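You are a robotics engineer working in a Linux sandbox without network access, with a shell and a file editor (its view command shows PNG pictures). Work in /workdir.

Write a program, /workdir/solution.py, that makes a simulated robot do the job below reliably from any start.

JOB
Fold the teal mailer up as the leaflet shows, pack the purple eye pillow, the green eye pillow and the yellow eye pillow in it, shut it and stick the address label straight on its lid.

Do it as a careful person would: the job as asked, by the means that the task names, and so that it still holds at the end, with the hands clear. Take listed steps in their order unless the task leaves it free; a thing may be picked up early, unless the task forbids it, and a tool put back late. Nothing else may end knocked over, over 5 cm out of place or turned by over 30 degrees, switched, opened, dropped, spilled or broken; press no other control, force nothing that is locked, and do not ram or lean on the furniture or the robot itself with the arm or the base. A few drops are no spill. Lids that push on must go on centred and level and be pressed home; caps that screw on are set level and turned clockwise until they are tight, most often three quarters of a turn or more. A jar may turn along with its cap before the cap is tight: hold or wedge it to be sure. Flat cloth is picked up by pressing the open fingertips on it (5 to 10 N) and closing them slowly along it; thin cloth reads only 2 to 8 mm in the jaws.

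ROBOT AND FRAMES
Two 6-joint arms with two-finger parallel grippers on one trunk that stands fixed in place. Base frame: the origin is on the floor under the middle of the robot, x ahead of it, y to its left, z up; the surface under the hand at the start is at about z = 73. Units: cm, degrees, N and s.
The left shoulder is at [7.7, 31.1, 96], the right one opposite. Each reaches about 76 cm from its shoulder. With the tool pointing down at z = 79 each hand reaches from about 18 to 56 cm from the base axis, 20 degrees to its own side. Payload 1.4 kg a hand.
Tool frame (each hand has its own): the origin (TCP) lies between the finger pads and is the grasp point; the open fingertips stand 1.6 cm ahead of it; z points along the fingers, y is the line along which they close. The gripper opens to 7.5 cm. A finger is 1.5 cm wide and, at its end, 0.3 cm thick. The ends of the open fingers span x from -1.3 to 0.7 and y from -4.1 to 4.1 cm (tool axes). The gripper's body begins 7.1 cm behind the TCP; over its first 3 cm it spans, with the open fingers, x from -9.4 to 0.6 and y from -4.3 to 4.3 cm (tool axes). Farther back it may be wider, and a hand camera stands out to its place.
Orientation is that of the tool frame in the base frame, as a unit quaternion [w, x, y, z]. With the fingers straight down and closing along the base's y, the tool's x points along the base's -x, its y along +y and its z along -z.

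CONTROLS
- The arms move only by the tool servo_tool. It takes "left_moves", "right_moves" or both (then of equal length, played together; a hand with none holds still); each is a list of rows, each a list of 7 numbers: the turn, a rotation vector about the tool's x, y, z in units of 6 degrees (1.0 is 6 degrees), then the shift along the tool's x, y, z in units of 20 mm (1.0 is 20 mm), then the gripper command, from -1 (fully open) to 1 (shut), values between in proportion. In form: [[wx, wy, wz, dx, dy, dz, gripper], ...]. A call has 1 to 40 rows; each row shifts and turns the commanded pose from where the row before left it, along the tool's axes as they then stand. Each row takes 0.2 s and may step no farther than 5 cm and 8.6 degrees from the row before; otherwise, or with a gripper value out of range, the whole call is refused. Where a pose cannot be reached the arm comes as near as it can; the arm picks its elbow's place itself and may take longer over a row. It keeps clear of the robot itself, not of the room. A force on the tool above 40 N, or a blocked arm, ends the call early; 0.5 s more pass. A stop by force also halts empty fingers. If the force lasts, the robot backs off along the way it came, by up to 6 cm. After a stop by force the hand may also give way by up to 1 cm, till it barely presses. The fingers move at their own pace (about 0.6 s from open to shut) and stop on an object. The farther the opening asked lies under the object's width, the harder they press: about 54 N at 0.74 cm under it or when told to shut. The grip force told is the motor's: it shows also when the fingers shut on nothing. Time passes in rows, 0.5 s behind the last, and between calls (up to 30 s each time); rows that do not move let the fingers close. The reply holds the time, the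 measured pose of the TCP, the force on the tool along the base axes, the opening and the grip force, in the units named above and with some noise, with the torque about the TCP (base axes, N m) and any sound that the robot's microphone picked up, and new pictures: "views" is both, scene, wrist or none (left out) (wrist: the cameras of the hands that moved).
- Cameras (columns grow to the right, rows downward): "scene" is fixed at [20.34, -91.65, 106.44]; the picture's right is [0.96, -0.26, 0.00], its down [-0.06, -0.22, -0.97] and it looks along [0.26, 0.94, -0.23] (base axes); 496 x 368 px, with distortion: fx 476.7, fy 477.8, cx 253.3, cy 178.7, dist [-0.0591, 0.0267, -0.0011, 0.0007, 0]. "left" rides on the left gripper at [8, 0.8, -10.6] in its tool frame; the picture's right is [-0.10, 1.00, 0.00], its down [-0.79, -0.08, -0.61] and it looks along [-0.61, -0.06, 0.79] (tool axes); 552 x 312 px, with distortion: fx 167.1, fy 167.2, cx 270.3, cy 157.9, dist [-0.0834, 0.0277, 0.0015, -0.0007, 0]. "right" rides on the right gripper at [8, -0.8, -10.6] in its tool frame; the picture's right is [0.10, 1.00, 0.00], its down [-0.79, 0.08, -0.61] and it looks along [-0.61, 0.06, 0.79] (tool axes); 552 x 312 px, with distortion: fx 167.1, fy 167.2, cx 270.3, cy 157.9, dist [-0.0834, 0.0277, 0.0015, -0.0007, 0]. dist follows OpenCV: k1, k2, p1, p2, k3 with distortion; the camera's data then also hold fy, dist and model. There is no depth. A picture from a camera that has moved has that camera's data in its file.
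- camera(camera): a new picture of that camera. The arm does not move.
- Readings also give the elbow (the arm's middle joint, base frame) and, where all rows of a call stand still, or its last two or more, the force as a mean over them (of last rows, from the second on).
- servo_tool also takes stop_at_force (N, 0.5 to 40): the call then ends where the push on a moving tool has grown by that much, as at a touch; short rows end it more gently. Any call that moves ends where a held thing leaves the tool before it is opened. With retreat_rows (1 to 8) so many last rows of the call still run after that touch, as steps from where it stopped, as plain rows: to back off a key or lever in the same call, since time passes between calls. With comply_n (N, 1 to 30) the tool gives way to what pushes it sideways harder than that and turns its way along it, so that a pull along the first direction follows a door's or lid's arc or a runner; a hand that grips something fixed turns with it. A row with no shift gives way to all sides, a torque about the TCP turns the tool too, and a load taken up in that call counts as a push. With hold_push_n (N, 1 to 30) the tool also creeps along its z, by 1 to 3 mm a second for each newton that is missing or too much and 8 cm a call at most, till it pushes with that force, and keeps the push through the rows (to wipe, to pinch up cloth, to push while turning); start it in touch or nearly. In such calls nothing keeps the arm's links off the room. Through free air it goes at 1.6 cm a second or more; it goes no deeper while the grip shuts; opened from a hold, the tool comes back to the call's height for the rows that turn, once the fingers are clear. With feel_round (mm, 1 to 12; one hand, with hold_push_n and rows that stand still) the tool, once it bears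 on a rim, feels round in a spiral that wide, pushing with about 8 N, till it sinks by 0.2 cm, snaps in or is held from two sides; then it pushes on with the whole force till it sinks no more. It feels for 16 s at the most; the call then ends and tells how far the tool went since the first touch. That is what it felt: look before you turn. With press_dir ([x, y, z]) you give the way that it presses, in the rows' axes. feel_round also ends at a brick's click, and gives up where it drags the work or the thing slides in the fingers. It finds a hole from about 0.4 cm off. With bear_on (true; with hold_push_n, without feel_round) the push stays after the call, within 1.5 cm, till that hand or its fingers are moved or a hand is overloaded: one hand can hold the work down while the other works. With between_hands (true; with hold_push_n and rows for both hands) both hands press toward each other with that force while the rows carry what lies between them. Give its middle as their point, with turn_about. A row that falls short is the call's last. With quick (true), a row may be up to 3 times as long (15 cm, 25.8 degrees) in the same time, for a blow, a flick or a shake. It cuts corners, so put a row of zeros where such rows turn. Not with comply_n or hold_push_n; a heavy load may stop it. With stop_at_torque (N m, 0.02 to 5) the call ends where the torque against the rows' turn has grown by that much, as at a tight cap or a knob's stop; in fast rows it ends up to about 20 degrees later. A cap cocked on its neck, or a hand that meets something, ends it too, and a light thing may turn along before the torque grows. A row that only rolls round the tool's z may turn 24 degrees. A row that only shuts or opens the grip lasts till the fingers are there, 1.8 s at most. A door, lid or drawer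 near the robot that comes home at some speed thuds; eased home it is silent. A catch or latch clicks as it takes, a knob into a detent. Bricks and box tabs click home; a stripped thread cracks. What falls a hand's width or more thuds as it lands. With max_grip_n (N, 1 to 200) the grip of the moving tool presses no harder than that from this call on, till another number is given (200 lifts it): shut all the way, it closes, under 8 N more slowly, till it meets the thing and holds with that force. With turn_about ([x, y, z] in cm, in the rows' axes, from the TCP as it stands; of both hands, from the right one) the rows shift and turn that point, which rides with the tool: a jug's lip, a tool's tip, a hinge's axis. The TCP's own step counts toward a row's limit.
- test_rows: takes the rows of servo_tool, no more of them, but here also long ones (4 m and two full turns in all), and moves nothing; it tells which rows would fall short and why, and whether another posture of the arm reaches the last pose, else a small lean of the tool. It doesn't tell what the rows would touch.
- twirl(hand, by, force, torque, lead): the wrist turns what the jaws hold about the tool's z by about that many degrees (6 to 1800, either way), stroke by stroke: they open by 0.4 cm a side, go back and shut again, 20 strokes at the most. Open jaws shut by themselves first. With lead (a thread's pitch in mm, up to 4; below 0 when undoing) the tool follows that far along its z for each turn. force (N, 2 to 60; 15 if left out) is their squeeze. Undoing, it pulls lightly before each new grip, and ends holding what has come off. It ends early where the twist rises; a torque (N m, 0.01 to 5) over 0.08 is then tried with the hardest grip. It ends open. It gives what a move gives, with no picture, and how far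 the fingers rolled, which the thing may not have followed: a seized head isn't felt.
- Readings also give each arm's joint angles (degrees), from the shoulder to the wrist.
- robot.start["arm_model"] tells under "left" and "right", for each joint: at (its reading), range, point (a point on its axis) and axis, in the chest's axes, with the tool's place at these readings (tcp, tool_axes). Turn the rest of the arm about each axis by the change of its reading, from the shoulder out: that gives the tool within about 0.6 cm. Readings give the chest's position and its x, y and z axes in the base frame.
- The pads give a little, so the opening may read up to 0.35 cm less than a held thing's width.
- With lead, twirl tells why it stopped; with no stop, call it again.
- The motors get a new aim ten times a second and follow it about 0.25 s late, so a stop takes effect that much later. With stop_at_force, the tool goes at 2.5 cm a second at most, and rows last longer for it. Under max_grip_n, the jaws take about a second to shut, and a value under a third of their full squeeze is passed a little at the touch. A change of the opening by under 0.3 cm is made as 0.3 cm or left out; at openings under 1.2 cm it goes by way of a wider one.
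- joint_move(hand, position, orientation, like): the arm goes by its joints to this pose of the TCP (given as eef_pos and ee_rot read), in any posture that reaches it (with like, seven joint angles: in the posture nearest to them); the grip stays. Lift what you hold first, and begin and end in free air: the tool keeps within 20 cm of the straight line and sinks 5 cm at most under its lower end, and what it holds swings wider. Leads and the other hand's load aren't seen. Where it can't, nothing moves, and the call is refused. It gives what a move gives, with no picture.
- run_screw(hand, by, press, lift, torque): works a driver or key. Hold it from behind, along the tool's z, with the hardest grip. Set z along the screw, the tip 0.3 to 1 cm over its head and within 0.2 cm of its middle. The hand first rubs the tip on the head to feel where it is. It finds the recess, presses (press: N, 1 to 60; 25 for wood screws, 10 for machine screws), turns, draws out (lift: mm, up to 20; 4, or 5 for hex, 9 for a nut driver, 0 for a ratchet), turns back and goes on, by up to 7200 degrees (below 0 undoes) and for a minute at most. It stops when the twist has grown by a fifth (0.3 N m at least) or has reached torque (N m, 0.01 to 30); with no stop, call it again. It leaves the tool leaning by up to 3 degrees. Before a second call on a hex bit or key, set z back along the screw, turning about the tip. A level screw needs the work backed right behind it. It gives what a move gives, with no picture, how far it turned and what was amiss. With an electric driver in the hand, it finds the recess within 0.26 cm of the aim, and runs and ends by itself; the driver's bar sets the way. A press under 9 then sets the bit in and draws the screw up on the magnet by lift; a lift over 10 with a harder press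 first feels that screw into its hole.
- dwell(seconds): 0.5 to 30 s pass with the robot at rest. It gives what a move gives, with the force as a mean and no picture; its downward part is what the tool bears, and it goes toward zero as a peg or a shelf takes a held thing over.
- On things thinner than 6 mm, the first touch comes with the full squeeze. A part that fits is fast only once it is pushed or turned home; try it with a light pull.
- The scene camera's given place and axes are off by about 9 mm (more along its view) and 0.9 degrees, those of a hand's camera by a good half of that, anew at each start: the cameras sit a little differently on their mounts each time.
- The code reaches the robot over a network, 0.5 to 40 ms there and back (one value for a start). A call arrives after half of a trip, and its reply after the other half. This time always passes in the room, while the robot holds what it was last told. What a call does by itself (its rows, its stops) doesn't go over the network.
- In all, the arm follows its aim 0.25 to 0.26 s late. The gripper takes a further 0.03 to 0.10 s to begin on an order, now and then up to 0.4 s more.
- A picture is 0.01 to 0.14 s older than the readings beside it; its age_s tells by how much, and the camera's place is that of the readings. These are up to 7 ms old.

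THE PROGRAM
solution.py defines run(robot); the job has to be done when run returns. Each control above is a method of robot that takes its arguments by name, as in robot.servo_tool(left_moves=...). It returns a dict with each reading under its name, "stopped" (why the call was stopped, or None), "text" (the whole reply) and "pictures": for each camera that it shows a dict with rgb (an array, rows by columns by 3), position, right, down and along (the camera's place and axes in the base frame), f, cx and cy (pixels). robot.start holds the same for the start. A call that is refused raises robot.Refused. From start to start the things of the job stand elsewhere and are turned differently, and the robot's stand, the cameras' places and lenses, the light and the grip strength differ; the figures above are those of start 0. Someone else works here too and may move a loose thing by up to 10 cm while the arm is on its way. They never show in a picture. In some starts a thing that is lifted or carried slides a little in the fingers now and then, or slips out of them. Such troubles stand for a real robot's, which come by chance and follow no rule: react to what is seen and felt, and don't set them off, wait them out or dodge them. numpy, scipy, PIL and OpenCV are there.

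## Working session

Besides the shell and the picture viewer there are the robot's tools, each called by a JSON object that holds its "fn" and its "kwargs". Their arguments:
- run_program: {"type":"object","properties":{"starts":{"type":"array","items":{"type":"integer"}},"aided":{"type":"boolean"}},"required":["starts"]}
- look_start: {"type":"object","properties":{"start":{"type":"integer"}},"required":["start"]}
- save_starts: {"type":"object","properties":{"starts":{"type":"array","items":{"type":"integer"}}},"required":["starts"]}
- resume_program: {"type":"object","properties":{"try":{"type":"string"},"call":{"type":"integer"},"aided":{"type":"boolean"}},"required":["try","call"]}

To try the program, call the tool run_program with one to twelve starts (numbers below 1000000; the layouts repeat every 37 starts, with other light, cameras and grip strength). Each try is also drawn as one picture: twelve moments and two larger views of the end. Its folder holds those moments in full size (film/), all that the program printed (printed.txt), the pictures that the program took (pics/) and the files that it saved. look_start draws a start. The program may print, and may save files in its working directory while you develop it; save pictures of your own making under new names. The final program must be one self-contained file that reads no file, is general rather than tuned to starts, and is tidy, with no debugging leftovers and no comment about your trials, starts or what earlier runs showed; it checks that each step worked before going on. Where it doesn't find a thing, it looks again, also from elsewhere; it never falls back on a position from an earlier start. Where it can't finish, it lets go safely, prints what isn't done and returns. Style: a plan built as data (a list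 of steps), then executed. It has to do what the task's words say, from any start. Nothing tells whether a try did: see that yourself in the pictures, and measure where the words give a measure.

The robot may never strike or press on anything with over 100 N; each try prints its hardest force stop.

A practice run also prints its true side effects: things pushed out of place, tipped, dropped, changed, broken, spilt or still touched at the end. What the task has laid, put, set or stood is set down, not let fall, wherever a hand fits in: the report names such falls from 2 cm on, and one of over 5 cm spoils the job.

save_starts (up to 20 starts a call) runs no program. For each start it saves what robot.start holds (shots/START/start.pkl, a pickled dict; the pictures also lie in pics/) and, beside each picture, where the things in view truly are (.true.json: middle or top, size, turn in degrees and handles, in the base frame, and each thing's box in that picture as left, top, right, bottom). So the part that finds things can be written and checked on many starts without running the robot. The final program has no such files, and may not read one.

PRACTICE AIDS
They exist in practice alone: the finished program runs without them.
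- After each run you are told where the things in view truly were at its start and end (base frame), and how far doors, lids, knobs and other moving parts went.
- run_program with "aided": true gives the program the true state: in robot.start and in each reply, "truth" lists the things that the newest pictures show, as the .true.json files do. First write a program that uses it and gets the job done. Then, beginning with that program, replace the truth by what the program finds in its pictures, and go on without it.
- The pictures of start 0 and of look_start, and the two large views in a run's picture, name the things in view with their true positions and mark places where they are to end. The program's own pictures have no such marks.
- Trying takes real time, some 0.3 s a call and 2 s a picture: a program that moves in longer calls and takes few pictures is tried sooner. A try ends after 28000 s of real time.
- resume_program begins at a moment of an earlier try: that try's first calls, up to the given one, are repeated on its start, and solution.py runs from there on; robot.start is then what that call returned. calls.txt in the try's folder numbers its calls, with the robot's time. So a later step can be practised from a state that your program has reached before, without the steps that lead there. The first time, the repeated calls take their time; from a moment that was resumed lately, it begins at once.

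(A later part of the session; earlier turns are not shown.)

```bash
cd /workdir && cat ops.py && cat solution.py && cat box.py && cat flat.py && cat ex.py && cat mock.py
```

```text
import itertools
from flat import *
from lay import blocks
from box import *
N={'left':'L','right':'R'}
DOWN=np.diag([-1.,1,-1])
def ramp(x,*pairs): return np.interp(x,pairs[::2],pairs[1::2])
def crease(a,length,rest=0): return length/21*.5*np.clip(a-rest,0,.33*a+10.7)
class Job:
    def __init__(s,robot):
        s.b=b=Bot(robot); s.mock=b.mock; s.tag=''; s.seen=''
        if s.mock: b.watch=s.watch
        if 'box' not in b.mem:
            cal30(b); m=b.truth['teal mailer']; b.mem['box']=Box(m['centre'],m['yaw']+90)
            b.mem['blocks']=blocks(robot.start['truth'])
        s.box=b.mem['box']; s.blocks=b.mem['blocks']
    def watch(s,h,Q,w):
        b=s.b; o=OTHER[h]
        if w.card: s.box.a.update(w.card); Q=Q[-1:]
        t=worst(gaps(b.arm[h],Q,w.o,b.arm[o].balls(b.qw[o],b.way[o].o),s.standing(),w.joint,s.blocks))
        if t and t!=s.seen: print(s.tag,h,w.p.round(),{k:round(v) for k,v in (w.card or {}).items()},t)
        s.seen=t
    def see(s,tag,cams=('scene',),hands=(),**expect):
        s.box.a.update(expect); s.tag=tag
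        if s.mock: return
        s.b.state(tag,cams,hands); t=s.b.truth
        if 'teal mailer' in t:
            m=t['teal mailer']; s.box.c[:2]=m['centre'][:2]; s.box.yaw=m['yaw']+90
        for n,k in TRUE.items():
            if k in t: s.box.a[n]=t[k]['now']
        s.b.save()
    def ori(s,tilt=0,lean=0,roll=0):
        """fingers down; the wrist tilts along u and leans along v, and all that is turned by roll"""
        return rot(EZ,s.box.yaw+roll)@rot(EX,-lean)@rot(EY,tilt)@DOWN
    def go(s,**k): s.b.move(**{h:[w.but(joint=True) for w in (v if isinstance(v,list) else [v])] for h,v in k.items()},speed=24,turn=45)
    def home(s,*hands): s.go(**{h:W(A(31,SIDE[h]*33,93),DOWN) for h in hands})
    def lift(s,h,d):
        s.b.move(**{h:[s.b.way[h].but(F=O3,T=O3),s.b.way[h].but(d=d,F=O3,T=O3)]},speed=14)
    def pin(s,h,u,v,R,o=0,F=20):
        w=W(s.box.P(u,v,.3),R,o,tip()); s.go(**{h:w.but(d=12*EZ)})
        s.b.move(**{h:[w.but(d=1.2*EZ),w.but(d=.6*EZ),w,w.but(F=-F*EZ)]},speed=15)
    def prise(s,h,Hf,outf,length,R0,turns=(45,),hold=3):
        """raise a flat panel: one finger on the crease, the other on the edge"""
        b=s.b; o=min(7.5,length+1.3); x=-.2+.7*np.clip(-R0[2,0]*8,-1,1); R0=s.box.M.T@R0
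        for attempt in range(3):
            H=s.box.P(*Hf); out=s.box.D(*outf); axis=cross(out,EZ); R=rot(axis,-np.degrees(.3/o))@s.box.M@R0; k=np.sign(R[:,1]@out); B=lambda o:tip(-k*(o/2+.15),x)
            w=W(H-out*(o-length-.6+.15)+.1*EZ,R,o,B(o))
            if not attempt: s.go(**{h:w.but(d=12*EZ)})
            b.move(**{h:[w.but(d=2*EZ),w.but(d=1*EZ)]},speed=15); b.settle(h,.2)
            b.move(**{h:[w,w.but(F=-13*EZ,T=-axis*.3)]},speed=4,hold=1); p=H-out*.15+.1*EZ
            for n,turn in enumerate(turns):
                b.move(**{h:W(p,R,0,B(length-.1),-13*EZ,-axis*.3*(n==0))},hold=8,max_grip_n=8)
                got=length-.2 if s.mock else b.last[h+'_opening']; p=b.point(h,B(got)); log('  pinch',got,length,p-H)
                if got<length-1.5: break
                if s.mock: b.r.o[h]=got
                b.move(**{h:W(p,rot(axis,14)@R,0,B(got),-14*EZ)},turn=20)
                if not s.mock and b.last[h+'_opening']<got-.8: log('  slipped'); break
                b.move(**{h:W(p,rot(axis,turn)@R,0,B(got),-14*EZ)},turn=20); b.wait(hold)
                if not s.mock and b.last[h+'_opening']<got-1.5: log('  slipped'); break
                p=p-out*.3; b.move(**{h:W(p,b.way[h].R,7.5,B(7.5),-4*EZ)},hold=1,max_grip_n=200)
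                b.move(**{h:[W(p,R,7.5,B(7.5),-4*EZ)]+[W(p,R,7.5,B(7.5),-12*EZ)]*(n<len(turns)-1)})
            else: s.lift(h,6*EZ); s.see('prised'); return
            b.move(**{h:b.way[h].but(d=2*EZ,F=O3,T=O3)}); b.move(**{h:w.but(d=4*EZ)},max_grip_n=200); s.see('again')
        raise RuntimeError('no prise')
    def room(s,h,ws,other=None,card=True):
        b=s.b; arm=b.arm[h]; g={}; keep=dict(s.box.a); o=OTHER[h]
        ob=b.arm[o].balls(b.arm[o].solve(other.point(),other.R),other.o) if other else None
        for w in ws:
            s.box.a.update(w.card or {})
            for k,v in gaps(arm,arm.solve(w.point(),w.R),w.o,ob,s.standing() if card else None,False,s.blocks).items(): g[k]=min(g.get(k,9),v)
        s.box.a.update(keep); return g
    def standing(s): return {n:c for n,c in s.box.cloud().items() if c[:,2].max()>74}
    def choose(s,h,make,*choices,**kw):
        best=None
        for c in itertools.product(*choices):
            g=s.room(h,make(*c),**kw); m=min(g.values())
            if best is None or m>best[0]+.1: best=m,c,g
            if m>.2: break
        log('  choose',s.tag,best[1],worst(best[2])); return best[1]
    def touch(s,h,w):
        """how far under the point w the table is felt"""
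        b=s.b; b.move(**{h:[w.but(d=1.3*EZ),w.but(d=.3*EZ),w.but(F=-3*EZ)]},speed=10,hold=1); d=(b.point(h,w.at)-w.p)[2]; log('  touch',d); return d*EZ
    def handle(s,h):
        """take the raised inner wall by its faces"""
        b=s.b; k=SIDE[h]; out=s.box.D(0,k); s.tag='handle'
        def make(up,tilt,u):
            w=W(s.box.P(u,k*17.9,.15)+3*(out*cosd(up)+EZ*sind(up)),s.ori(tilt,k*(90-up)),3.6,tip()); return [w.but(d=4*out),w]
        a,w=make(*s.choose(h,make,(45,55),(-15,-25,0,-35,12,25),(0,-4.5,4.5),card=False)); s.go(**{h:a.but(d=9*EZ)})
        b.move(**{h:[a,w]}); b.move(**{h:w.but(o=0)},hold=3,max_grip_n=200); s.see('handle',hands=[h])
    def shift(s,h,x,y):
        b=s.b; w=b.way[h]; r=rot(EZ,-s.box.yaw); t=A(x,y,73)
        b.move(**{h:w.but(p=t+r@(w.p-s.box.c),R=r@w.R)},speed=5,turn=12); s.box.c[:]=t; s.box.yaw=0; s.see('moved',hands=[h])
    def let_go(s,h):
        b=s.b; k=SIDE[h]; out=s.box.D(0,k); w=b.way[h].but(o=3.6,F=O3)
        b.move(**{h:w},hold=1); b.move(**{h:[w.but(d=4*out),w.but(d=4*out+9*EZ)]})
    def lid_at(s,a,r=8.7,v=8.7,rest=0):
        e=s.box.D(cosd(a),0,sind(a)); n=s.box.D(sind(a),0,-cosd(a))
        return W(s.box.P(6.65,v,.15)+r*e+ramp(a,0,.5,60,1.1)*n,s.ori(ramp(a,45,-16,80,-7,95,-7,140,-25),ramp(a,5,58,22,66,50,66,80,58,140,45)),0,tip(),-n*crease(a,21,rest)/r,card={'back':a})
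    def side_pin(s,h,u,tilt=-12):
        k=SIDE[h]; w=W(s.box.P(u,k*9.2,.3),s.ori(tilt,k*50),0,tip()); s.go(**{h:w.but(d=12*EZ)})
        s.b.move(**{h:[w.but(d=1.2*EZ),w.but(d=.6*EZ),w,w.but(F=-20*EZ)]},speed=15)
    def fold_back(s):
        b=s.b; P=s.box.P; s.tag='back'; s.side_pin('right',-3.5); s.see('pinned',('scene','left'),['right'])
        w=W(P(19.5,16.7,.3),s.ori(-16,58),0,tip()); s.go(left=w.but(d=10*EZ)); d=s.touch('left',w)+.35*EZ
        b.move(left=[w.but(d=d),w.but(p=P(19.5,13.2,.3)+d)],speed=5); s.see('under',('scene','left'),HANDS)
        b.move(left=[s.lid_at(10,12,12),s.lid_at(22,10,10)],speed=8); s.see('up',('scene','left'),HANDS)
        b.move(left=[s.lid_at(a) for a in range(32,153,10)],speed=8); b.wait(4); s.see('over',hands=HANDS)
        b.move(left=[s.lid_at(x,rest=83) for x in range(130,69,-15)],speed=8); s.box.a['back']=83
        b.move(left=s.lid_at(70,v=19,rest=83).but(card=None)); s.lift('right',12*EZ); s.home('left'); s.see('free',back=83)
    def push_away(s,x):
        b=s.b; s.tag='push'; at=tip(0,-.9); w=W(s.box.P(1,0,1.3),s.ori(-40),7.5,at); s.go(right=w.but(d=9*EZ))
        b.move(right=[w,w.but(p=s.box.P(6.2,0,1.3))]); s.box.c[0]=x; s.box.yaw=0
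        b.move(right=w.but(p=s.box.P(6.2,0,1.3),R=s.ori(-40)),speed=4); s.lift('right',9*EZ-5*EX); s.see('pushed')
    def front_at(s,a,rest=0,r=4.8):
        e=s.box.D(-cosd(a),0,sind(a)); n=s.box.D(-sind(a),0,-cosd(a))
        return W(s.box.P(-6.65,-6,.15)+r*e+.4*n,s.ori(-10,ramp(a,20,8,60,15,170,5),90),0,tip(),-n*crease(a,21,rest)/r,card={'front':a})
    def front(s):
        b=s.b; P=s.box.P; s.tag='front'
        s.prise('right',(-6.65,-6),(-1,0),6.47,s.ori(-15,0,90),(45,)); s.box.a['front']=18
        w=W(P(-13.9,-6,.7),s.ori(-10,8,90),0,tip()); s.go(right=w.but(d=7*EZ))
        s.pin('left',1.5,7,s.ori(-15,25))
        b.move(right=[w,w.but(p=P(-12.6,-6,.7))]+[s.front_at(a,18) for a in range(30,141,10)],speed=8); b.wait(4); s.see('over',hands=HANDS)
        b.move(right=[s.front_at(a,83) for a in range(130,69,-15)],speed=8); s.lift('right',9*EZ); s.lift('left',12*EZ); s.home('left','right'); s.see('free',front=83)
    def hold_base(s,h):
        k=SIDE[h]; s.pin(h,-1.5,k*5,s.ori(-18,k*14))
    def ear_at(s,h,j,e,rest=0,r=4.3,z=2):
        k=SIDE[h]; n=('bear' if j>0 else 'fear')+N[h]; R,t=s.box.frames(**{n:e,'front':88,'back':88})[n]
        ori=s.ori(ramp(e,0,-8,60,-20,130,-35),k*ramp(e,0,45,130,35)) if j>0 else s.ori(5,0,k*ramp(e,0,85,90,80,140,55))
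        return W(t+R@A(j*(6.65+z),k*(10.5+r),-.9),ori,0,tip(),R[:,2]*crease(e,6,rest)/r,card={n:e})
    def ear(s,h,j,top=140):
        b=s.b; s.tag='ear'; n=('bear' if j>0 else 'fear')+N[h]; k=SIDE[h]; w=s.ear_at(h,j,-20).but(card=None,F=O3); away=9*EZ if j<0 else 7*EZ+7*k*EY; s.go(**{h:w.but(d=away)})
        b.move(**{h:[w]+[s.ear_at(h,j,e) for e in np.linspace(0,top,11)]},speed=7); b.wait(3); s.see('ear over',hands=HANDS)
        b.move(**{h:[s.ear_at(h,j,e,85) for e in(120,100,85)]+[s.ear_at(h,j,65,85).but(card=None)]}); s.lift(h,away); s.see('ear',**{n:85})
import sys; sys.path.insert(0,'/workdir')
from ops import *
def run(robot):
    j=Job(robot); b=j.b; D=j.box.D; P=j.box.P
    j.fold_back(); j.push_away(40.5)
    if j.mock:
        for v in(-6,-8):
          for t in(-15,-25,-35):
            print(v,t,worst(j.room('right',[W(P(-6.65,v,.3),j.ori(t,l,90),6.5,tip(-3.4)) for l in(0,-20,-40)]),.3))
from core import *
T=.15
def mirror(half): return half+[(u,-v) for u,v in half[::-1]]
def make():
    P={'base':(None,None,None,mirror([(-6.65,10.8),(6.65,10.8)])),
       'front':('base',(-6.65,0),(-1,0),mirror([(-6.65,10.5),(-13.12,10.5)])),
       'back':('base',(6.65,0),(1,0),mirror([(6.65,10.5),(13.16,10.5)])),
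       'lid':('back',(13.16,0),(1,0),mirror([(13.16,9.7),(26.1,9.7)])),
       'tuck':('lid',(26.1,0),(1,0),mirror([(26.1,9.3),(30.3,9.1),(31.28,8.67),(31.88,7.6)]))}
    for s,n in((1,'L'),(-1,'R')):
        m=lambda pts,k=1:[(k*u,s*v) for u,v in pts]
        ear=[(6.9,10.5),(6.9,16.1),(7.3,16.52),(11.3,16.52),(12.78,14.1),(12.92,10.5)]
        P['fear'+n]=('front',(0,s*10.5),(0,s),m(ear,-1)); P['bear'+n]=('back',(0,s*10.5),(0,s),m(ear))
        P['outer'+n]=('base',(0,s*10.8),(0,s),m([(-6.8,10.8),(-6.8,17.33),(6.8,17.33),(6.8,10.8)]))
        P['top'+n]=('outer'+n,(0,s*17.33),(0,s),m([(-6.8,17.33),(-6.8,18.01),(6.8,18.01),(6.8,17.33)]))
        P['inner'+n]=('top'+n,(0,s*18.01),(0,s),m([(-6.43,18.01),(-6.18,24.27),(6.18,24.27),(6.43,18.01)]))
        P['wing'+n]=('lid',(0,s*9.7),(0,s),m([(13.3,9.7),(14.3,11.88),(16.5,13.82),(18.7,15.04),(23.3,15.04),(25.2,9.7)]))
    return P
PANELS=make()
TRUE={'front':'front wall','back':'back wall','lid':'lid','tuck':'tuck flap'}
for n,w in(('L','left'),('R','right')): TRUE.update({'fear'+n:w+' front ear','bear'+n:w+' back ear','outer'+n:w+' outer wall','top'+n:w+' wall top','inner'+n:w+' inner wall','wing'+n:w+' lid wing'})
class Box:
    def __init__(s,c,yaw): s.c=np.array([c[0],c[1],73.]); s.yaw=yaw; s.a={n:0. for n in PANELS}
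    @property
    def M(s): return rot(EZ,s.yaw)
    def P(s,u,v,z=0): return s.c+s.M@A(u,v,z)
    def D(s,u,v,z=0): return s.M@A(u,v,z)
    def frames(s,**over):
        """for each panel (R,t): flat (u,v,height over the card's middle) to the base frame"""
        a={**s.a,**over}; F={}
        for n,(par,H,out,poly) in PANELS.items():
            if par is None: F[n]=(s.M,s.c+T*EZ); continue
            R,t=F[par]; r=rot(A(out[1],-out[0],0),a[n]); H=A(*H,0); F[n]=(R@r,t+R@(H-r@H))
        return F
    def on(s,n,u,v,w=0,**over): R,t=s.frames(**over)[n]; return t+R@A(u,v,w)
    def cloud(s,step=.7):
        out={}
        for n,(R,t) in s.frames().items():
            if n not in GRID:
                p=np.array(PANELS[n][3],np.float32); lo,hi=p.min(0),p.max(0)
                g=[(u,v) for u in np.linspace(lo[0],hi[0],int((hi[0]-lo[0])/step)+2) for v in np.linspace(lo[1],hi[1],int((hi[1]-lo[1])/step)+2) if cv2.pointPolygonTest(p,(float(u),float(v)),True)>-.1]
                GRID[n]=np.c_[np.array(g),np.zeros(len(g))]
            out[n]=t+GRID[n]@R.T
        return out
GRID={}
from core import *
from fit import fitpose,samples
from tips import mount,findtips,tri
H=[(-13.12,1.0),(-13.12,10.4),None,(-12.92,10.7),(-12.78,14.1),(-11.3,16.5),(-7.3,16.5),None,(-6.43,18.1),(-6.18,24.27),(-4.9,24.27),None,(-2.2,24.27),(2.2,24.27),None,(4.9,24.27),(6.18,24.27),(6.43,18.1),None,(7.3,16.53),(11.3,16.53),(12.78,14.1),(12.86,12.2),None,(14.3,11.88),(16.5,13.82),(18.7,15.04),(23.3,15.04),(25.13,9.9),None,(26.2,9.3),(30.3,9.1),(31.28,8.67),(31.88,7.6),(31.88,0)]
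P2,N2=samples(H)
def cal30(b):
    """dev only: the calibration of start 30"""
    X={'right':[-0.71,-0.36,1.01,-0.6,-1.63,2.61,-0.18,0,0,-0.82,0.11,0.08,0.14,0.01,-0.48,0.06,-0.67,-0.08,-0.35,0.27,-0.69,-0.88,-0.62,0.03],'left':[0.51,0.15,0.27,1.97,-1.32,-3.03,-0.11,0.05,-0.04,-0.33,-0.15,-0.02,1.31,-0.13,-0.51,0.22,-0.75,-0.06,-0.48,0.05,-0.49,-0.67,-0.21,0.1]}
    d=pickle.load(open('/workdir/shots/30/start.pkl','rb'))
    for h in HANDS:
        a=b.arm[h]; a.x=np.array(X[h]); a.x[:6]+=a.x[18:]*(A(30,40,95,40,90,0)-np.array(pickle.load(open("/workdir/shots/0/start.pkl","rb"))["arm_model"][h]["at"])[[0,1,3,4,5,6]])/57
        mp,mR=mount(d['pictures'][h],np.array(d[h+'_eef_pos']),quat(d[h+'_ee_rot']))
        t={'right':A(-.08,.14,2.5),'left':A(.55,.03,1.13)}[h]; b.mount[h]=(A(.6,0,1.55)-(t-mp)*7.95/7.74,mR); b.sync(h)
def locate(b,h,c,M,use=True):
    if type(b.r).__name__=='Mock': return
    pic=b.look(h); p,R=b.pose(h); mp,mR=b.mount[h]
    Rc,pc,n,res=fitpose(pic,M.T@R@mR,M.T@(p+R@mp-c),P2,N2,(10,6,4,3))
    R2=M@Rc@mR.T; p2=c+M@pc-R2@mp; log('  locate',h,n,res,p2-p,np.degrees(logR(R2@R.T)))
    if use and n>40: a=b.arm[h]; a.dp=a.dp+p2-p; a.dR=R2@R.T@a.dR; b.rebase(h)
from core import *
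from box import *
ST=pickle.load(open('/workdir/shots/30/start.pkl','rb')); ARM={h:Arm(ST,h) for h in HANDS}
POSES=[(34,0),(34,-8),(34,8),(31,0),(37,0)]
def score(h,ws,box=None,other=None,fingers=False,skip=()):
    g={}
    for w in ws:
        cloud=None
        if box is not None:
            if w.card: box.a.update(w.card)
            cloud={n:c for n,c in box.cloud().items() if c[:,2].max()>74 and n not in skip}
        a=ARM[h]; ob=None if other is None else ARM[OTHER[h]].balls(ARM[OTHER[h]].solve(other.point(),other.R),other.o or 0)
        for k,v in gaps(a,a.solve(w.point(),w.R),w.o or 0,ob,cloud,fingers).items(): g[k]=min(g.get(k,9),v)
    return g
def show(tag,gs): print(tag,' | '.join(worst(g) or 'ok' for g in gs))
"""Kinematic dry run of solution.py: reach and clearance only."""
import sys,json,pickle,runpy,os
sys.path.insert(0,'/workdir')
from core import *
class Mock:
    class Refused(Exception): pass
    def __init__(s,n,last=None):
        s.start=pickle.load(open(f'/workdir/shots/{n}/start.pkl','rb')); s.arm={h:Arm(s.start,h) for h in HANDS}
        if last: s.start.update(last)
        s.start['truth']=sum([json.load(open(f'/workdir/shots/{n}/pics/000_{c}.true.json'))['things'] for c in('scene','left','right')],[])
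        s.c={h:(np.array(s.start[h+'_eef_pos']),quat(s.start[h+'_ee_rot'])) for h in HANDS}; s.o={h:s.start[h+'_opening'] for h in HANDS}; s.t=0; s.n=0
    def reply(s):
        r=dict(stopped=None,text='',clock=round(s.t,1),truth=s.start['truth'],pictures=s.start['pictures'])
        for h,(p,R) in s.c.items():
            x=Rot.from_matrix(R).as_quat(); r.update({h+'_eef_pos':list(p),h+'_ee_rot':[x[3],*x[:3]],h+'_ft_force':[0,0,0],h+'_opening':s.o[h],h+'_grip_force':0})
        return r
    def camera(s,camera): return s.reply()
    def dwell(s,seconds): s.t+=seconds; return s.reply()
    def servo_tool(s,left_moves=None,right_moves=None,**k):
        s.n+=1
        for h,m in(('left',left_moves),('right',right_moves)):
            for w in np.array(m or []):
                p,R=s.c[h]; assert np.linalg.norm(w[3:6])*2<=5 and np.linalg.norm(w[:3])*6<=8.6
                s.c[h]=(p+R@w[3:6]*2,R@rv(np.radians(w[:3]*6)));s.o[h]=(1-w[6])*3.75
        s.t+=.5+.2*len(left_moves or right_moves); return s.reply()
if __name__=='__main__':
    os.makedirs('/tmp/mock',exist_ok=True); os.chdir('/tmp/mock'); last=None
    if len(sys.argv)>2: 
        d=glob.glob('/workdir/runs/'+sys.argv[2]+'*')[0]; t=[float(l.split()[1]) for l in open(d+'/calls.txt') if l.split()[0]==sys.argv[3]][0]
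        last=min(pickle.load(open(d+'/state2.pkl','rb')),key=lambda e:abs(e['last']['clock']-t))['last']
    m=Mock(int(sys.argv[1]),last)
    try: runpy.run_path('/workdir/solution.py')['run'](m)
    except RuntimeError as e: print(e); os.system('tail -2 log.txt')
    print('dry run:',m.n,'calls',round(m.t),'s')
```

View /workdir/start0/pics/000_scene.png

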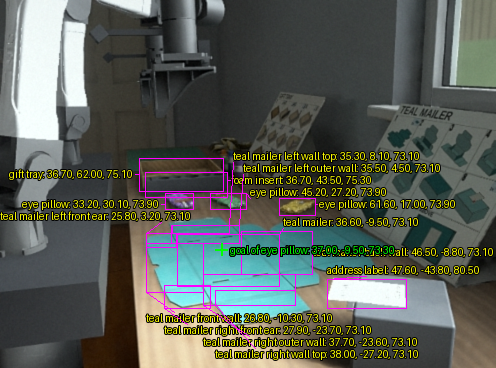

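```bash
cd /workdir && cat /tmp/e3.py; cat /tmp/prise_test.py; cat lay.py; cat last.sh lg.sh; cat tips.py; cat cal2.py; cat fit.py; cat cam.py; ls runs
```

```text
import sys; sys.path.insert(0,'/workdir')
from ex import *
POS=[(32,-8),(32,6),(35,0),(38,-8),(38,6)]
def way(bx,a,r,v,du,dz,o,lag=0):
    e=A(cosd(a),0,sind(a)); n=A(sind(a),0,-cosd(a)); z=-unit(A(du,1,dz)); R=frame(z,y=A(sind(a-lag),0,-cosd(a-lag)))
    return W(bx.P(6.65,v,.15)+r*e+.35*n,R,o,tip(o/2+.15),card={'back':a})
for a,r,v in((3,12.5,10),(10,11,8.7),(25,9,8.7),(45,9,8.7),(70,9,8.7),(90,9,8.7),(115,9,8.7),(145,9,8.7)):
    res=[]
    for du in np.arange(-.5,.21,.1):
      for dz in np.arange(-.1,.71,.1):
       for lag in(0,15,-15):
        g={}
        for x,y in POS:
            bx=Box((x,y),0); w=way(bx,a,r,v,du,dz,3,lag)
            for k,val in score('left',[w],bx).items(): g[k]=min(g.get(k,9),val)
        toe=np.degrees(np.arcsin(w.R[:,2]@A(sind(a),0,-cosd(a))))
        if toe<25 and toe>-20: res.append((round(min(g.values()),1),round(du,1),round(dz,1),lag,round(toe),worst(g,.3)))
    print(a,*sorted(res)[::-1][:5],sep='\n    ')
import sys; sys.path.insert(0,'/workdir')
from ops import *
def trial(s,tilt,yaw,grip,press,lat,turns=(8,18),speed=12,h='right',Hf=(-6.65,-6),outf=(-1,0),length=6.47,T=.2):
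    b=s.b; o=7.5; R0=s.ori(tilt,0,90); x=-.2+.7*np.clip(-R0[2,0]*8,-1,1)
    H=s.box.P(*Hf); out=s.box.D(*outf); axis=cross(out,EZ)
    R0=rot(EZ,yaw*np.sign(cross(EZ,R0[:,0])@-out))@R0
    R=rot(axis,-np.degrees(.2/o))@R0; k=np.sign(R[:,1]@out); B=lambda o:tip(-k*(o/2+.15),x); Af=lambda o:tip(k*(o/2+.15),x)
    w=W(H-out*(o-length-.5+.15)+.1*EZ,R,o,B(o))
    def rep(tag):
        g=b.last[h+'_opening']; b.look('scene'); log('   ',tag,g,b.last[h+'_grip_force'],'B',s.box.M.T@(b.point(h,B(g))-H),'Az',(b.point(h,Af(g))-H)[2],'rot',np.degrees(logR(b.pose(h)[1]@R0.T))@axis,'push',b.push(h),b.force(h),b.truth['front wall']['now'],b.truth['teal mailer']['centre'][0])
    log(tilt,yaw,grip,press,lat)
    b.move(**{h:[w.but(d=2*EZ),w.but(d=1*EZ)]},speed=15,max_grip_n=200); b.settle(h,.2)
    b.move(**{h:[w,w.but(F=-press*EZ,T=-axis*T)]},speed=4,hold=1); rep('land')
    R=rot(axis,np.degrees(logR(b.pose(h)[1]@R.T))@axis)@R; p=b.point(h,B(o)); F=-press*EZ-out*lat
    b.move(**{h:W(p,R,0,B(o-.5),F,-axis*.05)},hold=8,max_grip_n=grip); rep('pinch')
    got=b.last[h+'_opening']; p=b.point(h,B(got))
    for a in turns:
        b.move(**{h:W(p,rot(axis,a)@R,0,B(got),F)},turn=speed); rep(a)
        if b.last[h+'_opening']<got-.8: break
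    b.move(**{h:W(p,b.way[h].R,7.5,B(7.5),-press*EZ)},hold=1,max_grip_n=200)
    s.lift(h,2*EZ)
    b.look('scene'); m=b.truth['teal mailer']; s.box.c[:2]=m['centre'][:2]; s.box.yaw=m['yaw']+90; log('      rest',b.truth['front wall']['now'],m['centre'],m['yaw'])
def run(robot):
    s=Job(robot); b=s.b; s.go(right=W(s.box.P(-10,-6,10),s.ori(-15,0,90),7.5))
    for c in[(-15,3,6,18,4),(-15,3,4,18,4),(-15,3,6,14,3),(-15,0,8,22,5)]: trial(s,*c,(17,))
    trial(s,-15,3,6,18,4,(17,30,45))
import json,numpy as np,cv2
from core import *
from flat import H
def things(n):
    T=[]
    for c in('scene','left','right'):
        for t in json.load(open(f'/workdir/shots/{n}/pics/000_{c}.true.json'))['things']:
            if not any(t['name']==u['name'] and t.get('centre')==u.get('centre') for u in T): T.append(t)
    return T
if __name__=='__main__':
    s=2.4; tiles=[]
    for n in range(37):
        im=np.full((int(80*s),int(130*s),3),255,np.uint8); px=lambda p:np.int32(np.c_[(68-np.array(p)[:,1])*s,(88-np.array(p)[:,0])*s])
        T=things(n); cv2.line(im,*map(tuple,px([[16.5,40],[16.5,-40]])),(0,0,0),2)
        for t in T:
            if 'size' not in t or 'centre' not in t: continue
            c=np.array(t['centre'][:2]); R=rot(EZ,t['yaw'])[:2,:2]
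            if t['name']=='teal mailer':
                h=np.array([p for p in H if p]); h=np.r_[h,h[::-1]*[1,-1]]; cv2.fillPoly(im,[px(c+h@rot(EZ,t['yaw']+90)[:2,:2].T)],(170,170,0)); m=t
            else:
                q=np.array([[1,1],[1,-1],[-1,-1],[-1,1]])*np.array(t['size'][:2])/2
                cv2.fillPoly(im,[px(c+q@R.T)],{'eye pillow':(200,0,200),'address label':(0,0,255),'label feeder':(90,90,90)}.get(t['name'],(0,160,255)))
                if t['name']=='address label': cv2.polylines(im,[px(c+(np.array([[6,6],[6,-6],[-6,-6],[-6,6]])+[0,3.8])@R.T)],True,(0,0,0))
                if t['name']=='foam insert':
                    e=c[0]-16.5; cv2.line(im,*map(tuple,px([[e,68],[e,-62]])),(0,120,0),1); cv2.line(im,*map(tuple,px([[e+50,20],[e+50,-30]])),(0,120,0),1)
        cv2.putText(im,f"{n} {m['centre'][:2]} {m['yaw']+90:.0f}",(3,12),0,.42,(0,0,0)); cv2.rectangle(im,(0,0),im.shape[1::-1],(0,0,0)); tiles.append(im)
    tiles+=[tiles[0]*0]*5
    cv2.imwrite('v/a.png',np.vstack([np.hstack(tiles[i*6:i*6+6]) for i in range(7)]))
def blocks(T):
    B={}
    for t in T:
        if t['name']=='eye pillow': B['pillow%d'%len(B)]=Block(t['centre'],t['yaw'],t['size'],0)
        if t['name']=='address label':
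            B['label']=Block(t['centre'],t['yaw'],(6,9,.3)); B['feeder']=Block(A(*t['centre'][:2],76.75)+rot(EZ,t['yaw'])@A(0,3.8,0),t['yaw'],(12,12,7.5))
        if t['name']=='foam insert': B['foam']=Block(t['centre'],t['yaw'],t['size'])
    return B
#!/bin/bash
# show log of the newest run and make a montage of its last N pictures
d=$(ls -d /workdir/runs/*/ | tail -1); echo $d; tail -${2:-60} $d/log.txt | cut -c1-230; tail -1 $d/calls.txt
python3 /workdir/mont.py /workdir/v/a.png ${3:-3} ${4:-1.1} $(ls $d/pics/*.png | tail -${1:-6})
#!/bin/bash
d=$(ls -d /workdir/runs/*/|tail -1); grep -v settle $d/log.txt | tail -${1:-100} | cut -c1-190; tail -1 $d/calls.txt; date +%T
import numpy as np,cv2,pickle
from cam import *
from kin import *
from lib import quat
def mount(c,pt,Rt): return Rt.T@(np.array(c['position'])-pt),Rt.T@Rot.from_matrix(CR(c)).as_matrix()
def findtips(c,mp,mR,o,T=None):
    """pixel places of the two finger ends"""
    out=[]; f=c['rgb'].astype(np.float32)
    for s in(-1,1):
        y=s*(o/2+.12); u=proj(c,[.5,y,1.55],mR,mp); d=unit(u-proj(c,[-.1,y,.3],mR,mp)); n=np.array([d[1],-d[0]])
        a,b=np.meshgrid(np.arange(-16,12,.25),np.arange(-14,14,.25),indexing='ij')
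        uv=(u+a[...,None]*d+b[...,None]*n).astype(np.float32); w=cv2.remap(f,uv[...,0],uv[...,1],cv2.INTER_CUBIC)
        bg=np.median(w[-20:].reshape(-1,3),0); ch=bg-bg.mean()
        t=(w@ch)/(bg@ch) if ch.std()>6 else w.mean(2)/bg.mean()
        lo=np.percentile(t[:24],8); m=(t<(1+lo)/2).astype(np.uint8)
        k,lab,st,_=cv2.connectedComponentsWithStats(m)
        if k<2: out.append(None); continue
        m=lab==1+st[1:,4].argmax(); rows=np.where(m.sum(1)>=4)[0]
        if len(rows)==0: out.append(None); continue
        top=rows.max(); sl=m[max(top-14,0):top-3]
        if top<20 or top>100 or not 8<sl.sum(1).mean()<30: out.append(None); continue
        out.append(u+a[top,0]*d+b[0][np.where(sl)[1]].mean()*n)
    return out
def tri(c,px,mp,mR,sep):
    cc=dict(c,right=mR[:,0],down=mR[:,1],along=mR[:,2]); d=ray(cc,px); d/=np.linalg.norm(d[:,[0,2]],axis=1)[:,None]
    k=sep/(d[1,1]-d[0,1]); return mp+k*d.mean(0)
if __name__=='__main__':
    np.set_printoptions(precision=2,suppress=True,linewidth=200)
    rec=pickle.load(open('runs/014_start30/rec.pkl','rb'))
    for e in rec[:28]:
        h=e['cam'];mp,mR=mount(e['pic'],np.array(e['read'][h+'_eef_pos']),quat(e['read'][h+'_ee_rot'])); t=findtips(e['pic'],mp,mR,7.5)
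        print(h,t,tri(e['pic'],t,mp,mR,7.74) if all(x is not None for x in t) else '')
    A=[]
    for n in range(40):
        d=pickle.load(open(f'shots/{n}/start.pkl','rb'))
        for h in('left','right'):
            c=d['pictures'][h];mp,mR=mount(c,np.array(d[h+'_eef_pos']),quat(d[h+'_ee_rot'])); t=findtips(c,mp,mR,7.5)
            if all(x is not None for x in t): A.append(np.r_[tri(c,t,mp,mR,7.74),mp[0],abs(mp[1]),mp[2],c['f'],c['cx']])
    A=np.array(A);print(len(A),np.median(A,0),A.std(0),1.48*np.median(np.abs(A-np.median(A,0)),0));print(np.corrcoef(A[:,:6].T))
import numpy as np,pickle,sys
from fit import *
from tips import *
from lib import START0,quat,logR
from scipy.optimize import least_squares
np.set_printoptions(precision=2,suppress=True,linewidth=200)
H=[(-13.12,1.0),(-13.12,10.4),None,(-12.92,10.7),(-12.78,14.1),(-11.3,16.5),(-7.3,16.5),None,(-6.43,18.1),(-6.18,24.27),(-4.9,24.27),None,(-2.2,24.27),(2.2,24.27),None,(4.9,24.27),(6.18,24.27),(6.43,18.1),None,(7.3,16.53),(11.3,16.53),(12.78,14.1),(12.86,12.2),None,(14.3,11.88),(16.5,13.82),(18.7,15.04),(23.3,15.04),(25.13,9.9),None,(26.2,9.3),(30.3,9.1),(31.28,8.67),(31.88,7.6),(31.88,0)]
P2,N2=samples(H); N=np.c_[N2,np.zeros(len(N2))]
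rec=pickle.load(open('runs/014_start30/rec.pkl','rb')); poses=pickle.load(open('poses.pkl','rb'))
c0,M=np.array([36.7,-.6,73]),rot([0,0,1],2.2)
def grav(a,q):
    p,R,P,A=a.fk(q,True); tau=np.zeros(6)
    for k,pt,m in((1,(P[1]+P[2])/2,1.2),(2,(P[2]+P[3])/2+[0,0,0],1.0),(3,P[4],.45),(4,P[5],.4),(5,p+R@[-3.5,0,-9],.7)):
        for j in range(k+1): tau[j]+=A[j]@np.cross((pt-P[j])/100,[0,0,-9.81*m])
    return tau
for h in('right','left'):
    a=Arm(START0,h); obs=[]; prev=None
    tip={'right':np.array([-.08,.14,2.5]),'left':np.array([.55,.03,1.13])}[h]
    for i,e in enumerate(rec[:28]):
        if e['cam']!=h: continue
        c=e['pic'];R,p,n,res=fitpose(c,*poses[i][:2],P2,N2,(4,3))
        r=e['read']; q=np.array(r[h+'_joint angles'])[[0,1,3,4,5,6]]; pt,Rt=np.array(r[h+'_eef_pos']),quat(r[h+'_ee_rot'])
        mp,mR=mount(c,pt,Rt); t=mp+(tip-mp)*7.95/7.74; mp=mp+np.array([.6,0,1.55])-t
        sg=np.sign(q-prev) if prev is not None else np.zeros(6); prev=q
        Rw=M@R@mR.T; pw=M@p+c0-Rw@mp
        q,_,_=a.ik(pt,Rt,q); q2,e1,e2=a.ik(pw,Rw,q)
        obs.append(dict(q=q,g=grav(a,q),sg=sg,R=Rw,p=pw,n=n))
        print(h,i,n,round(res,2),'q',q.round(),'dq',q2-q,'g',obs[-1]['g'],'dp',pw-pt)
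    def tool(o,x):
        dq=x[:6]+x[12:18]*o['g']+x[24:30]*np.tanh(o['g']/.1)+x[30:36]*o['sg']+x[36:42]*(o['q']-a.at)/57
        pt,Rt=a.fk(o['q']+dq)
        B=rv(np.radians(x[21:24])); pt=a.pt[0]+x[18:21]+B@(pt-a.pt[0]);Rt=B@Rt
        return pt+Rt@x[6:9],Rt@rv(np.radians(x[9:12]))
    base=list(range(12))+list(range(18,24))
    for name,use in(('off+mount',range(12)),('+base',base),('+base+flex',base+list(range(12,18))),('+base+play',base+list(range(24,30))),('+base+dir',base+list(range(30,36))),('+base+scale',base+list(range(36,42))),('all',range(42))):
        use=list(use); sig=np.r_[[3]*6,[.1]*3,[.5]*3,[.3]*3,[1]*3,[.7]*3,[1]*3,[.5]*12,[1]*6]
        def full(y): x=np.zeros(42);x[use]=y;return x
        def res(o,x):
            p,R=tool(o,x); return np.r_[(o['p']-p)/.1,np.degrees(logR(o['R']@R.T))/.3]
        r0=np.array([res(o,np.zeros(42)) for o in obs]); x=np.zeros(len(use))
        for it in range(2):
            r0=np.array([res(o,full(x)) for o in obs]); J=np.stack([(np.array([res(o,full(x+e*.01)) for o in obs])-r0)/.01 for e in np.eye(len(use))],-1)
            def solve(k): 
                Jk=J[k].reshape(-1,len(use)); return -np.linalg.solve(Jk.T@Jk+np.diag(1/sig[use]**2),Jk.T@r0[k].ravel()+x/sig[use]**2)
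            good=[i for i,o in enumerate(obs) if o['n']>60]
            E=np.array([r0[i]+J[i]@solve([k for k in good if k!=i]) for i in good])*np.r_[[.1]*3,[.3]*3]
            x=x+solve(good)
        print(h,name,'LOO rms',np.sqrt((E**2).mean(0)),x)
import numpy as np,cv2,pickle
from cam import *
from kin import *
HALF=[(-13.1,1.0),(-13.1,10.5),(-12.9,10.55),(-12.9,14),(-11.3,16.5),(-6.85,16.5),None,(-6.65,16.7),(-6.65,18),None,(-6.3,18.1),(-6.3,24.3),(-5,24.3),None,(-2,24.3),(2,24.3),None,(5,24.3),(6.3,24.3),(6.3,18.1),None,(6.65,18),(6.65,16.7),None,(6.85,16.5),(11.3,16.5),(12.9,14),(12.9,12),None,(14.3,12),(16.5,13.9),(19,14.7),(23,14.7),(25.3,10),None,(26,9.5),(30.5,9.4),(32,8),(32,0)]
def samples(half,step=.5):
    P=[];N=[]
    for a,b in zip(half,half[1:]):
        if a is None or b is None: continue
        a=np.array(a);b=np.array(b);L=np.linalg.norm(b-a)
        if L<.8: continue
        n=max(1,int((L-.5)/step)); d=(b-a)/L
        for t in (np.arange(n)+.5)/n*(L-.5)+.25:
            for s in(1,-1): P.append((a+d*t)*[1,s]);N.append(np.array([-d[1],d[0]])*[1,s])
    return np.array(P),np.array(N)
def teal(rgb):
    f=cv2.GaussianBlur(rgb.astype(np.float32),(0,0),.6); r,g,b=f[...,0],f[...,1],f[...,2]
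    return ((g+b)/2-r)/((r+g+b)/3+15),f.mean(2)
def bil(im,uv): return cv2.remap(im,uv[...,0].astype(np.float32),uv[...,1].astype(np.float32),cv2.INTER_LINEAR,borderValue=np.nan)
def measure(c,T,P,N,R,p,rad):
    """P,N 3d in the same frame as camera pose R,p; returns pixel edge points, normals, mask"""
    uv=proj(c,P,R,p); t=proj(c,P+np.cross([0,0,1],N)*.05,R,p)-uv; t/=np.linalg.norm(t,axis=1)[:,None]+1e-9
    n=np.c_[t[:,1],-t[:,0]]; n*=np.sign(((proj(c,P+N*.05,R,p)-uv)*n).sum(1))[:,None]
    X=(P-p)@R; ok=(X[:,2]>3)&(np.hypot(X[:,0],X[:,1])<2.1*X[:,2])
    s=np.arange(-rad-3,rad+3.01,.5); prof=bil(T,uv[:,None]+n[:,None]*s[None,:,None])
    k=6; inner=prof[:,:-2*k]; outer=prof[:,2*k:]
    good=(inner>.25)&(outer<-.1)
    g=prof[:,k-2:-k-2]-prof[:,k+2:len(s)-k+2]; g=np.where(good&np.isfinite(g),g,0)
    j=(g*(1-.3*np.abs(s[k:-k])/rad)).argmax(1); i=np.arange(len(P)); ok&=g[i,j]>.15
    w=np.arange(-5,6); pr=prof[i[:,None],j[:,None]+k+w]; hi=pr[:,0];lo=pr[:,-1]
    fr=np.clip((pr-lo[:,None])/(hi-lo+1e-6)[:,None],0,1)
    off=s[j+k]+(fr.sum(1)-5.5)*.5
    ok&=np.isfinite(off)
    return uv+n*np.nan_to_num(off)[:,None],n,ok
def fitpose(c,R,p,P2,N2,rads=(25,15,8,4,3)):
    T,_=teal(c['rgb']); N=np.c_[N2,np.zeros(len(N2))]; R0,p0=R,p
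    for rad in rads:
        P=np.c_[P2,np.full(len(P2),.25)]
        P[:,2]=np.where(((p-P)*N).sum(1)>0,.1,.25)
        m,n,ok=measure(c,T,P,N,R,p,rad)
        if ok.sum()<12: return R,p,ok.sum(),9
        for it in range(5):
            f=lambda x:((proj(c,P[ok],rv(x[3:])@R,p+x[:3])-m[ok])*n[ok]).sum(1)
            r=f(np.zeros(6)); J=np.column_stack([(f(e*1e-4)-r)/1e-4 for e in np.eye(6)])
            w=1/(1+(r/(rad/6))**2); pri=np.diag([1,1,1,400,400,400.])*.3
            x0=np.r_[p-p0,Rot.from_matrix(R@R0.T).as_rotvec()]
            x=-np.linalg.solve(J.T@(J*w[:,None])+pri,J.T@(w*r)+pri@x0); R=rv(x[3:])@R;p=p+x[:3]
    return R,p,ok.sum(),np.median(np.abs(r))
if __name__=='__main__':
    np.set_printoptions(precision=2,suppress=True,linewidth=200)
    rec=pickle.load(open('runs/014_start30/rec.pkl','rb'))
    c0,M=np.array([36.7,-.6,73]),rot([0,0,1],2.2); P2,N2=samples(HALF); O=[];out=[]
    for i,e in enumerate(rec):
        c=e['pic']; R0=M.T@Rot.from_matrix(CR(c)).as_matrix(); p0=M.T@(c['position']-c0)
        R,p,n,res=fitpose(c,R0,p0,P2,N2); out.append((R,p,n,res))
        print(i,e['cam'],n,round(res,2),p-p0,np.degrees(Rot.from_matrix(R@R0.T).as_rotvec()),end=' | ' if i%2==0 else '\n')
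        if n>60 and res<.8:
            cc=dict(c,position=p,right=R[:,0],down=R[:,1],along=R[:,2]); im=ortho(cc,-15,34,-26,26,.25,20).astype(np.float32)
            X,Y=np.meshgrid(np.arange(34,-15,-.05),np.arange(26,-26,-.05),indexing='ij'); d=np.sqrt((X-p[0])**2+(Y-p[1])**2+p[2]**2)
            ok=(im.max(2)-im.min(2)>25)*1.; ok=cv2.erode(cv2.morphologyEx(ok,cv2.MORPH_CLOSE,np.ones((15,15))),np.ones((15,15)))
            w=ok*(p[2]/d**2)**4; O.append((im*w[...,None],w))
    im=sum(o[0] for o in O)/(sum(o[1] for o in O)[...,None]+1e-30); im=im.astype(np.uint8)
    cv2.imwrite('v/mosaic.png',im[...,::-1]); pickle.dump(out,open('poses.pkl','wb'))
    for a in HALF:
        if a:
            for s in(1,-1): cv2.circle(im,(int((26-s*a[1])*20),int((34-a[0])*20)),2,(255,0,0),-1)
    cv2.imwrite('v/b.png',im[...,::-1])
import numpy as np, cv2, json
def KD(c): return np.array([[c['f'],0,c['cx']],[0,c['fy'],c['cy']],[0,0,1.]]),np.array(c['dist'],float)
def CR(c): return np.column_stack([c['right'],c['down'],c['along']])
def ray(c,px):
    K,D=KD(c); n=cv2.undistortPointsIter(np.array(px,float).reshape(-1,1,2),K,D,None,None,(3,50,1e-9)).reshape(-1,2)
    return np.c_[n,np.ones(len(n))]@CR(c).T
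def onplane(c,px,z):
    d=ray(c,px);p=np.array(c['position']); return p+d*((z-p[2])/d[:,2])[:,None]
def proj(c,P,R=None,p=None):
    R=CR(c) if R is None else R; p=np.array(c['position']) if p is None else p
    X=(np.asarray(P,float)-p)@R; x=X[...,0]/X[...,2];y=X[...,1]/X[...,2];r=x*x+y*y;k1,k2,p1,p2,k3=c['dist']
    f=1+r*(k1+r*(k2+r*k3))
    return np.stack([c['f']*(x*f+2*p1*x*y+p2*(r+2*x*x))+c['cx'],c['fy']*(y*f+p1*(r+2*y*y)+2*p2*x*y)+c['cy']],-1)
def ortho(c,x0,x1,y0,y1,z=73.2,s=10,T=None):
    """top view: image up = +x, image left = +y"""
    X,Y=np.meshgrid(np.arange(x1,x0,-1/s),np.arange(y1,y0,-1/s),indexing='ij')
    P=np.stack([X,Y,np.full_like(X,z)],-1)
    if T is not None: P=P@T[1].T+T[0]
    uv=proj(c,P).astype(np.float32); uv[((P-np.array(c['position']))@np.array(c['along']))<1]=-9
    return cv2.remap(c['rgb'],uv[...,0],uv[...,1],cv2.INTER_CUBIC)
003_start0
004_start0
005_start0
006_start0
007_start0
008_start30
009_start30
010_start30
011_start30
012_start6
013_start6
014_start30
015_start30
016_start30
017_start30
018_start30
019_start30
020_start30
021_start30
022_start30
023_start30
024_start30
025_start12
025_start30
025_start6
026_start30
027_start30
028_start30
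029_start30
030_start30
031_start30
032_start30
033_start30
034_start30
035_start30
036_start30
037_start30
```

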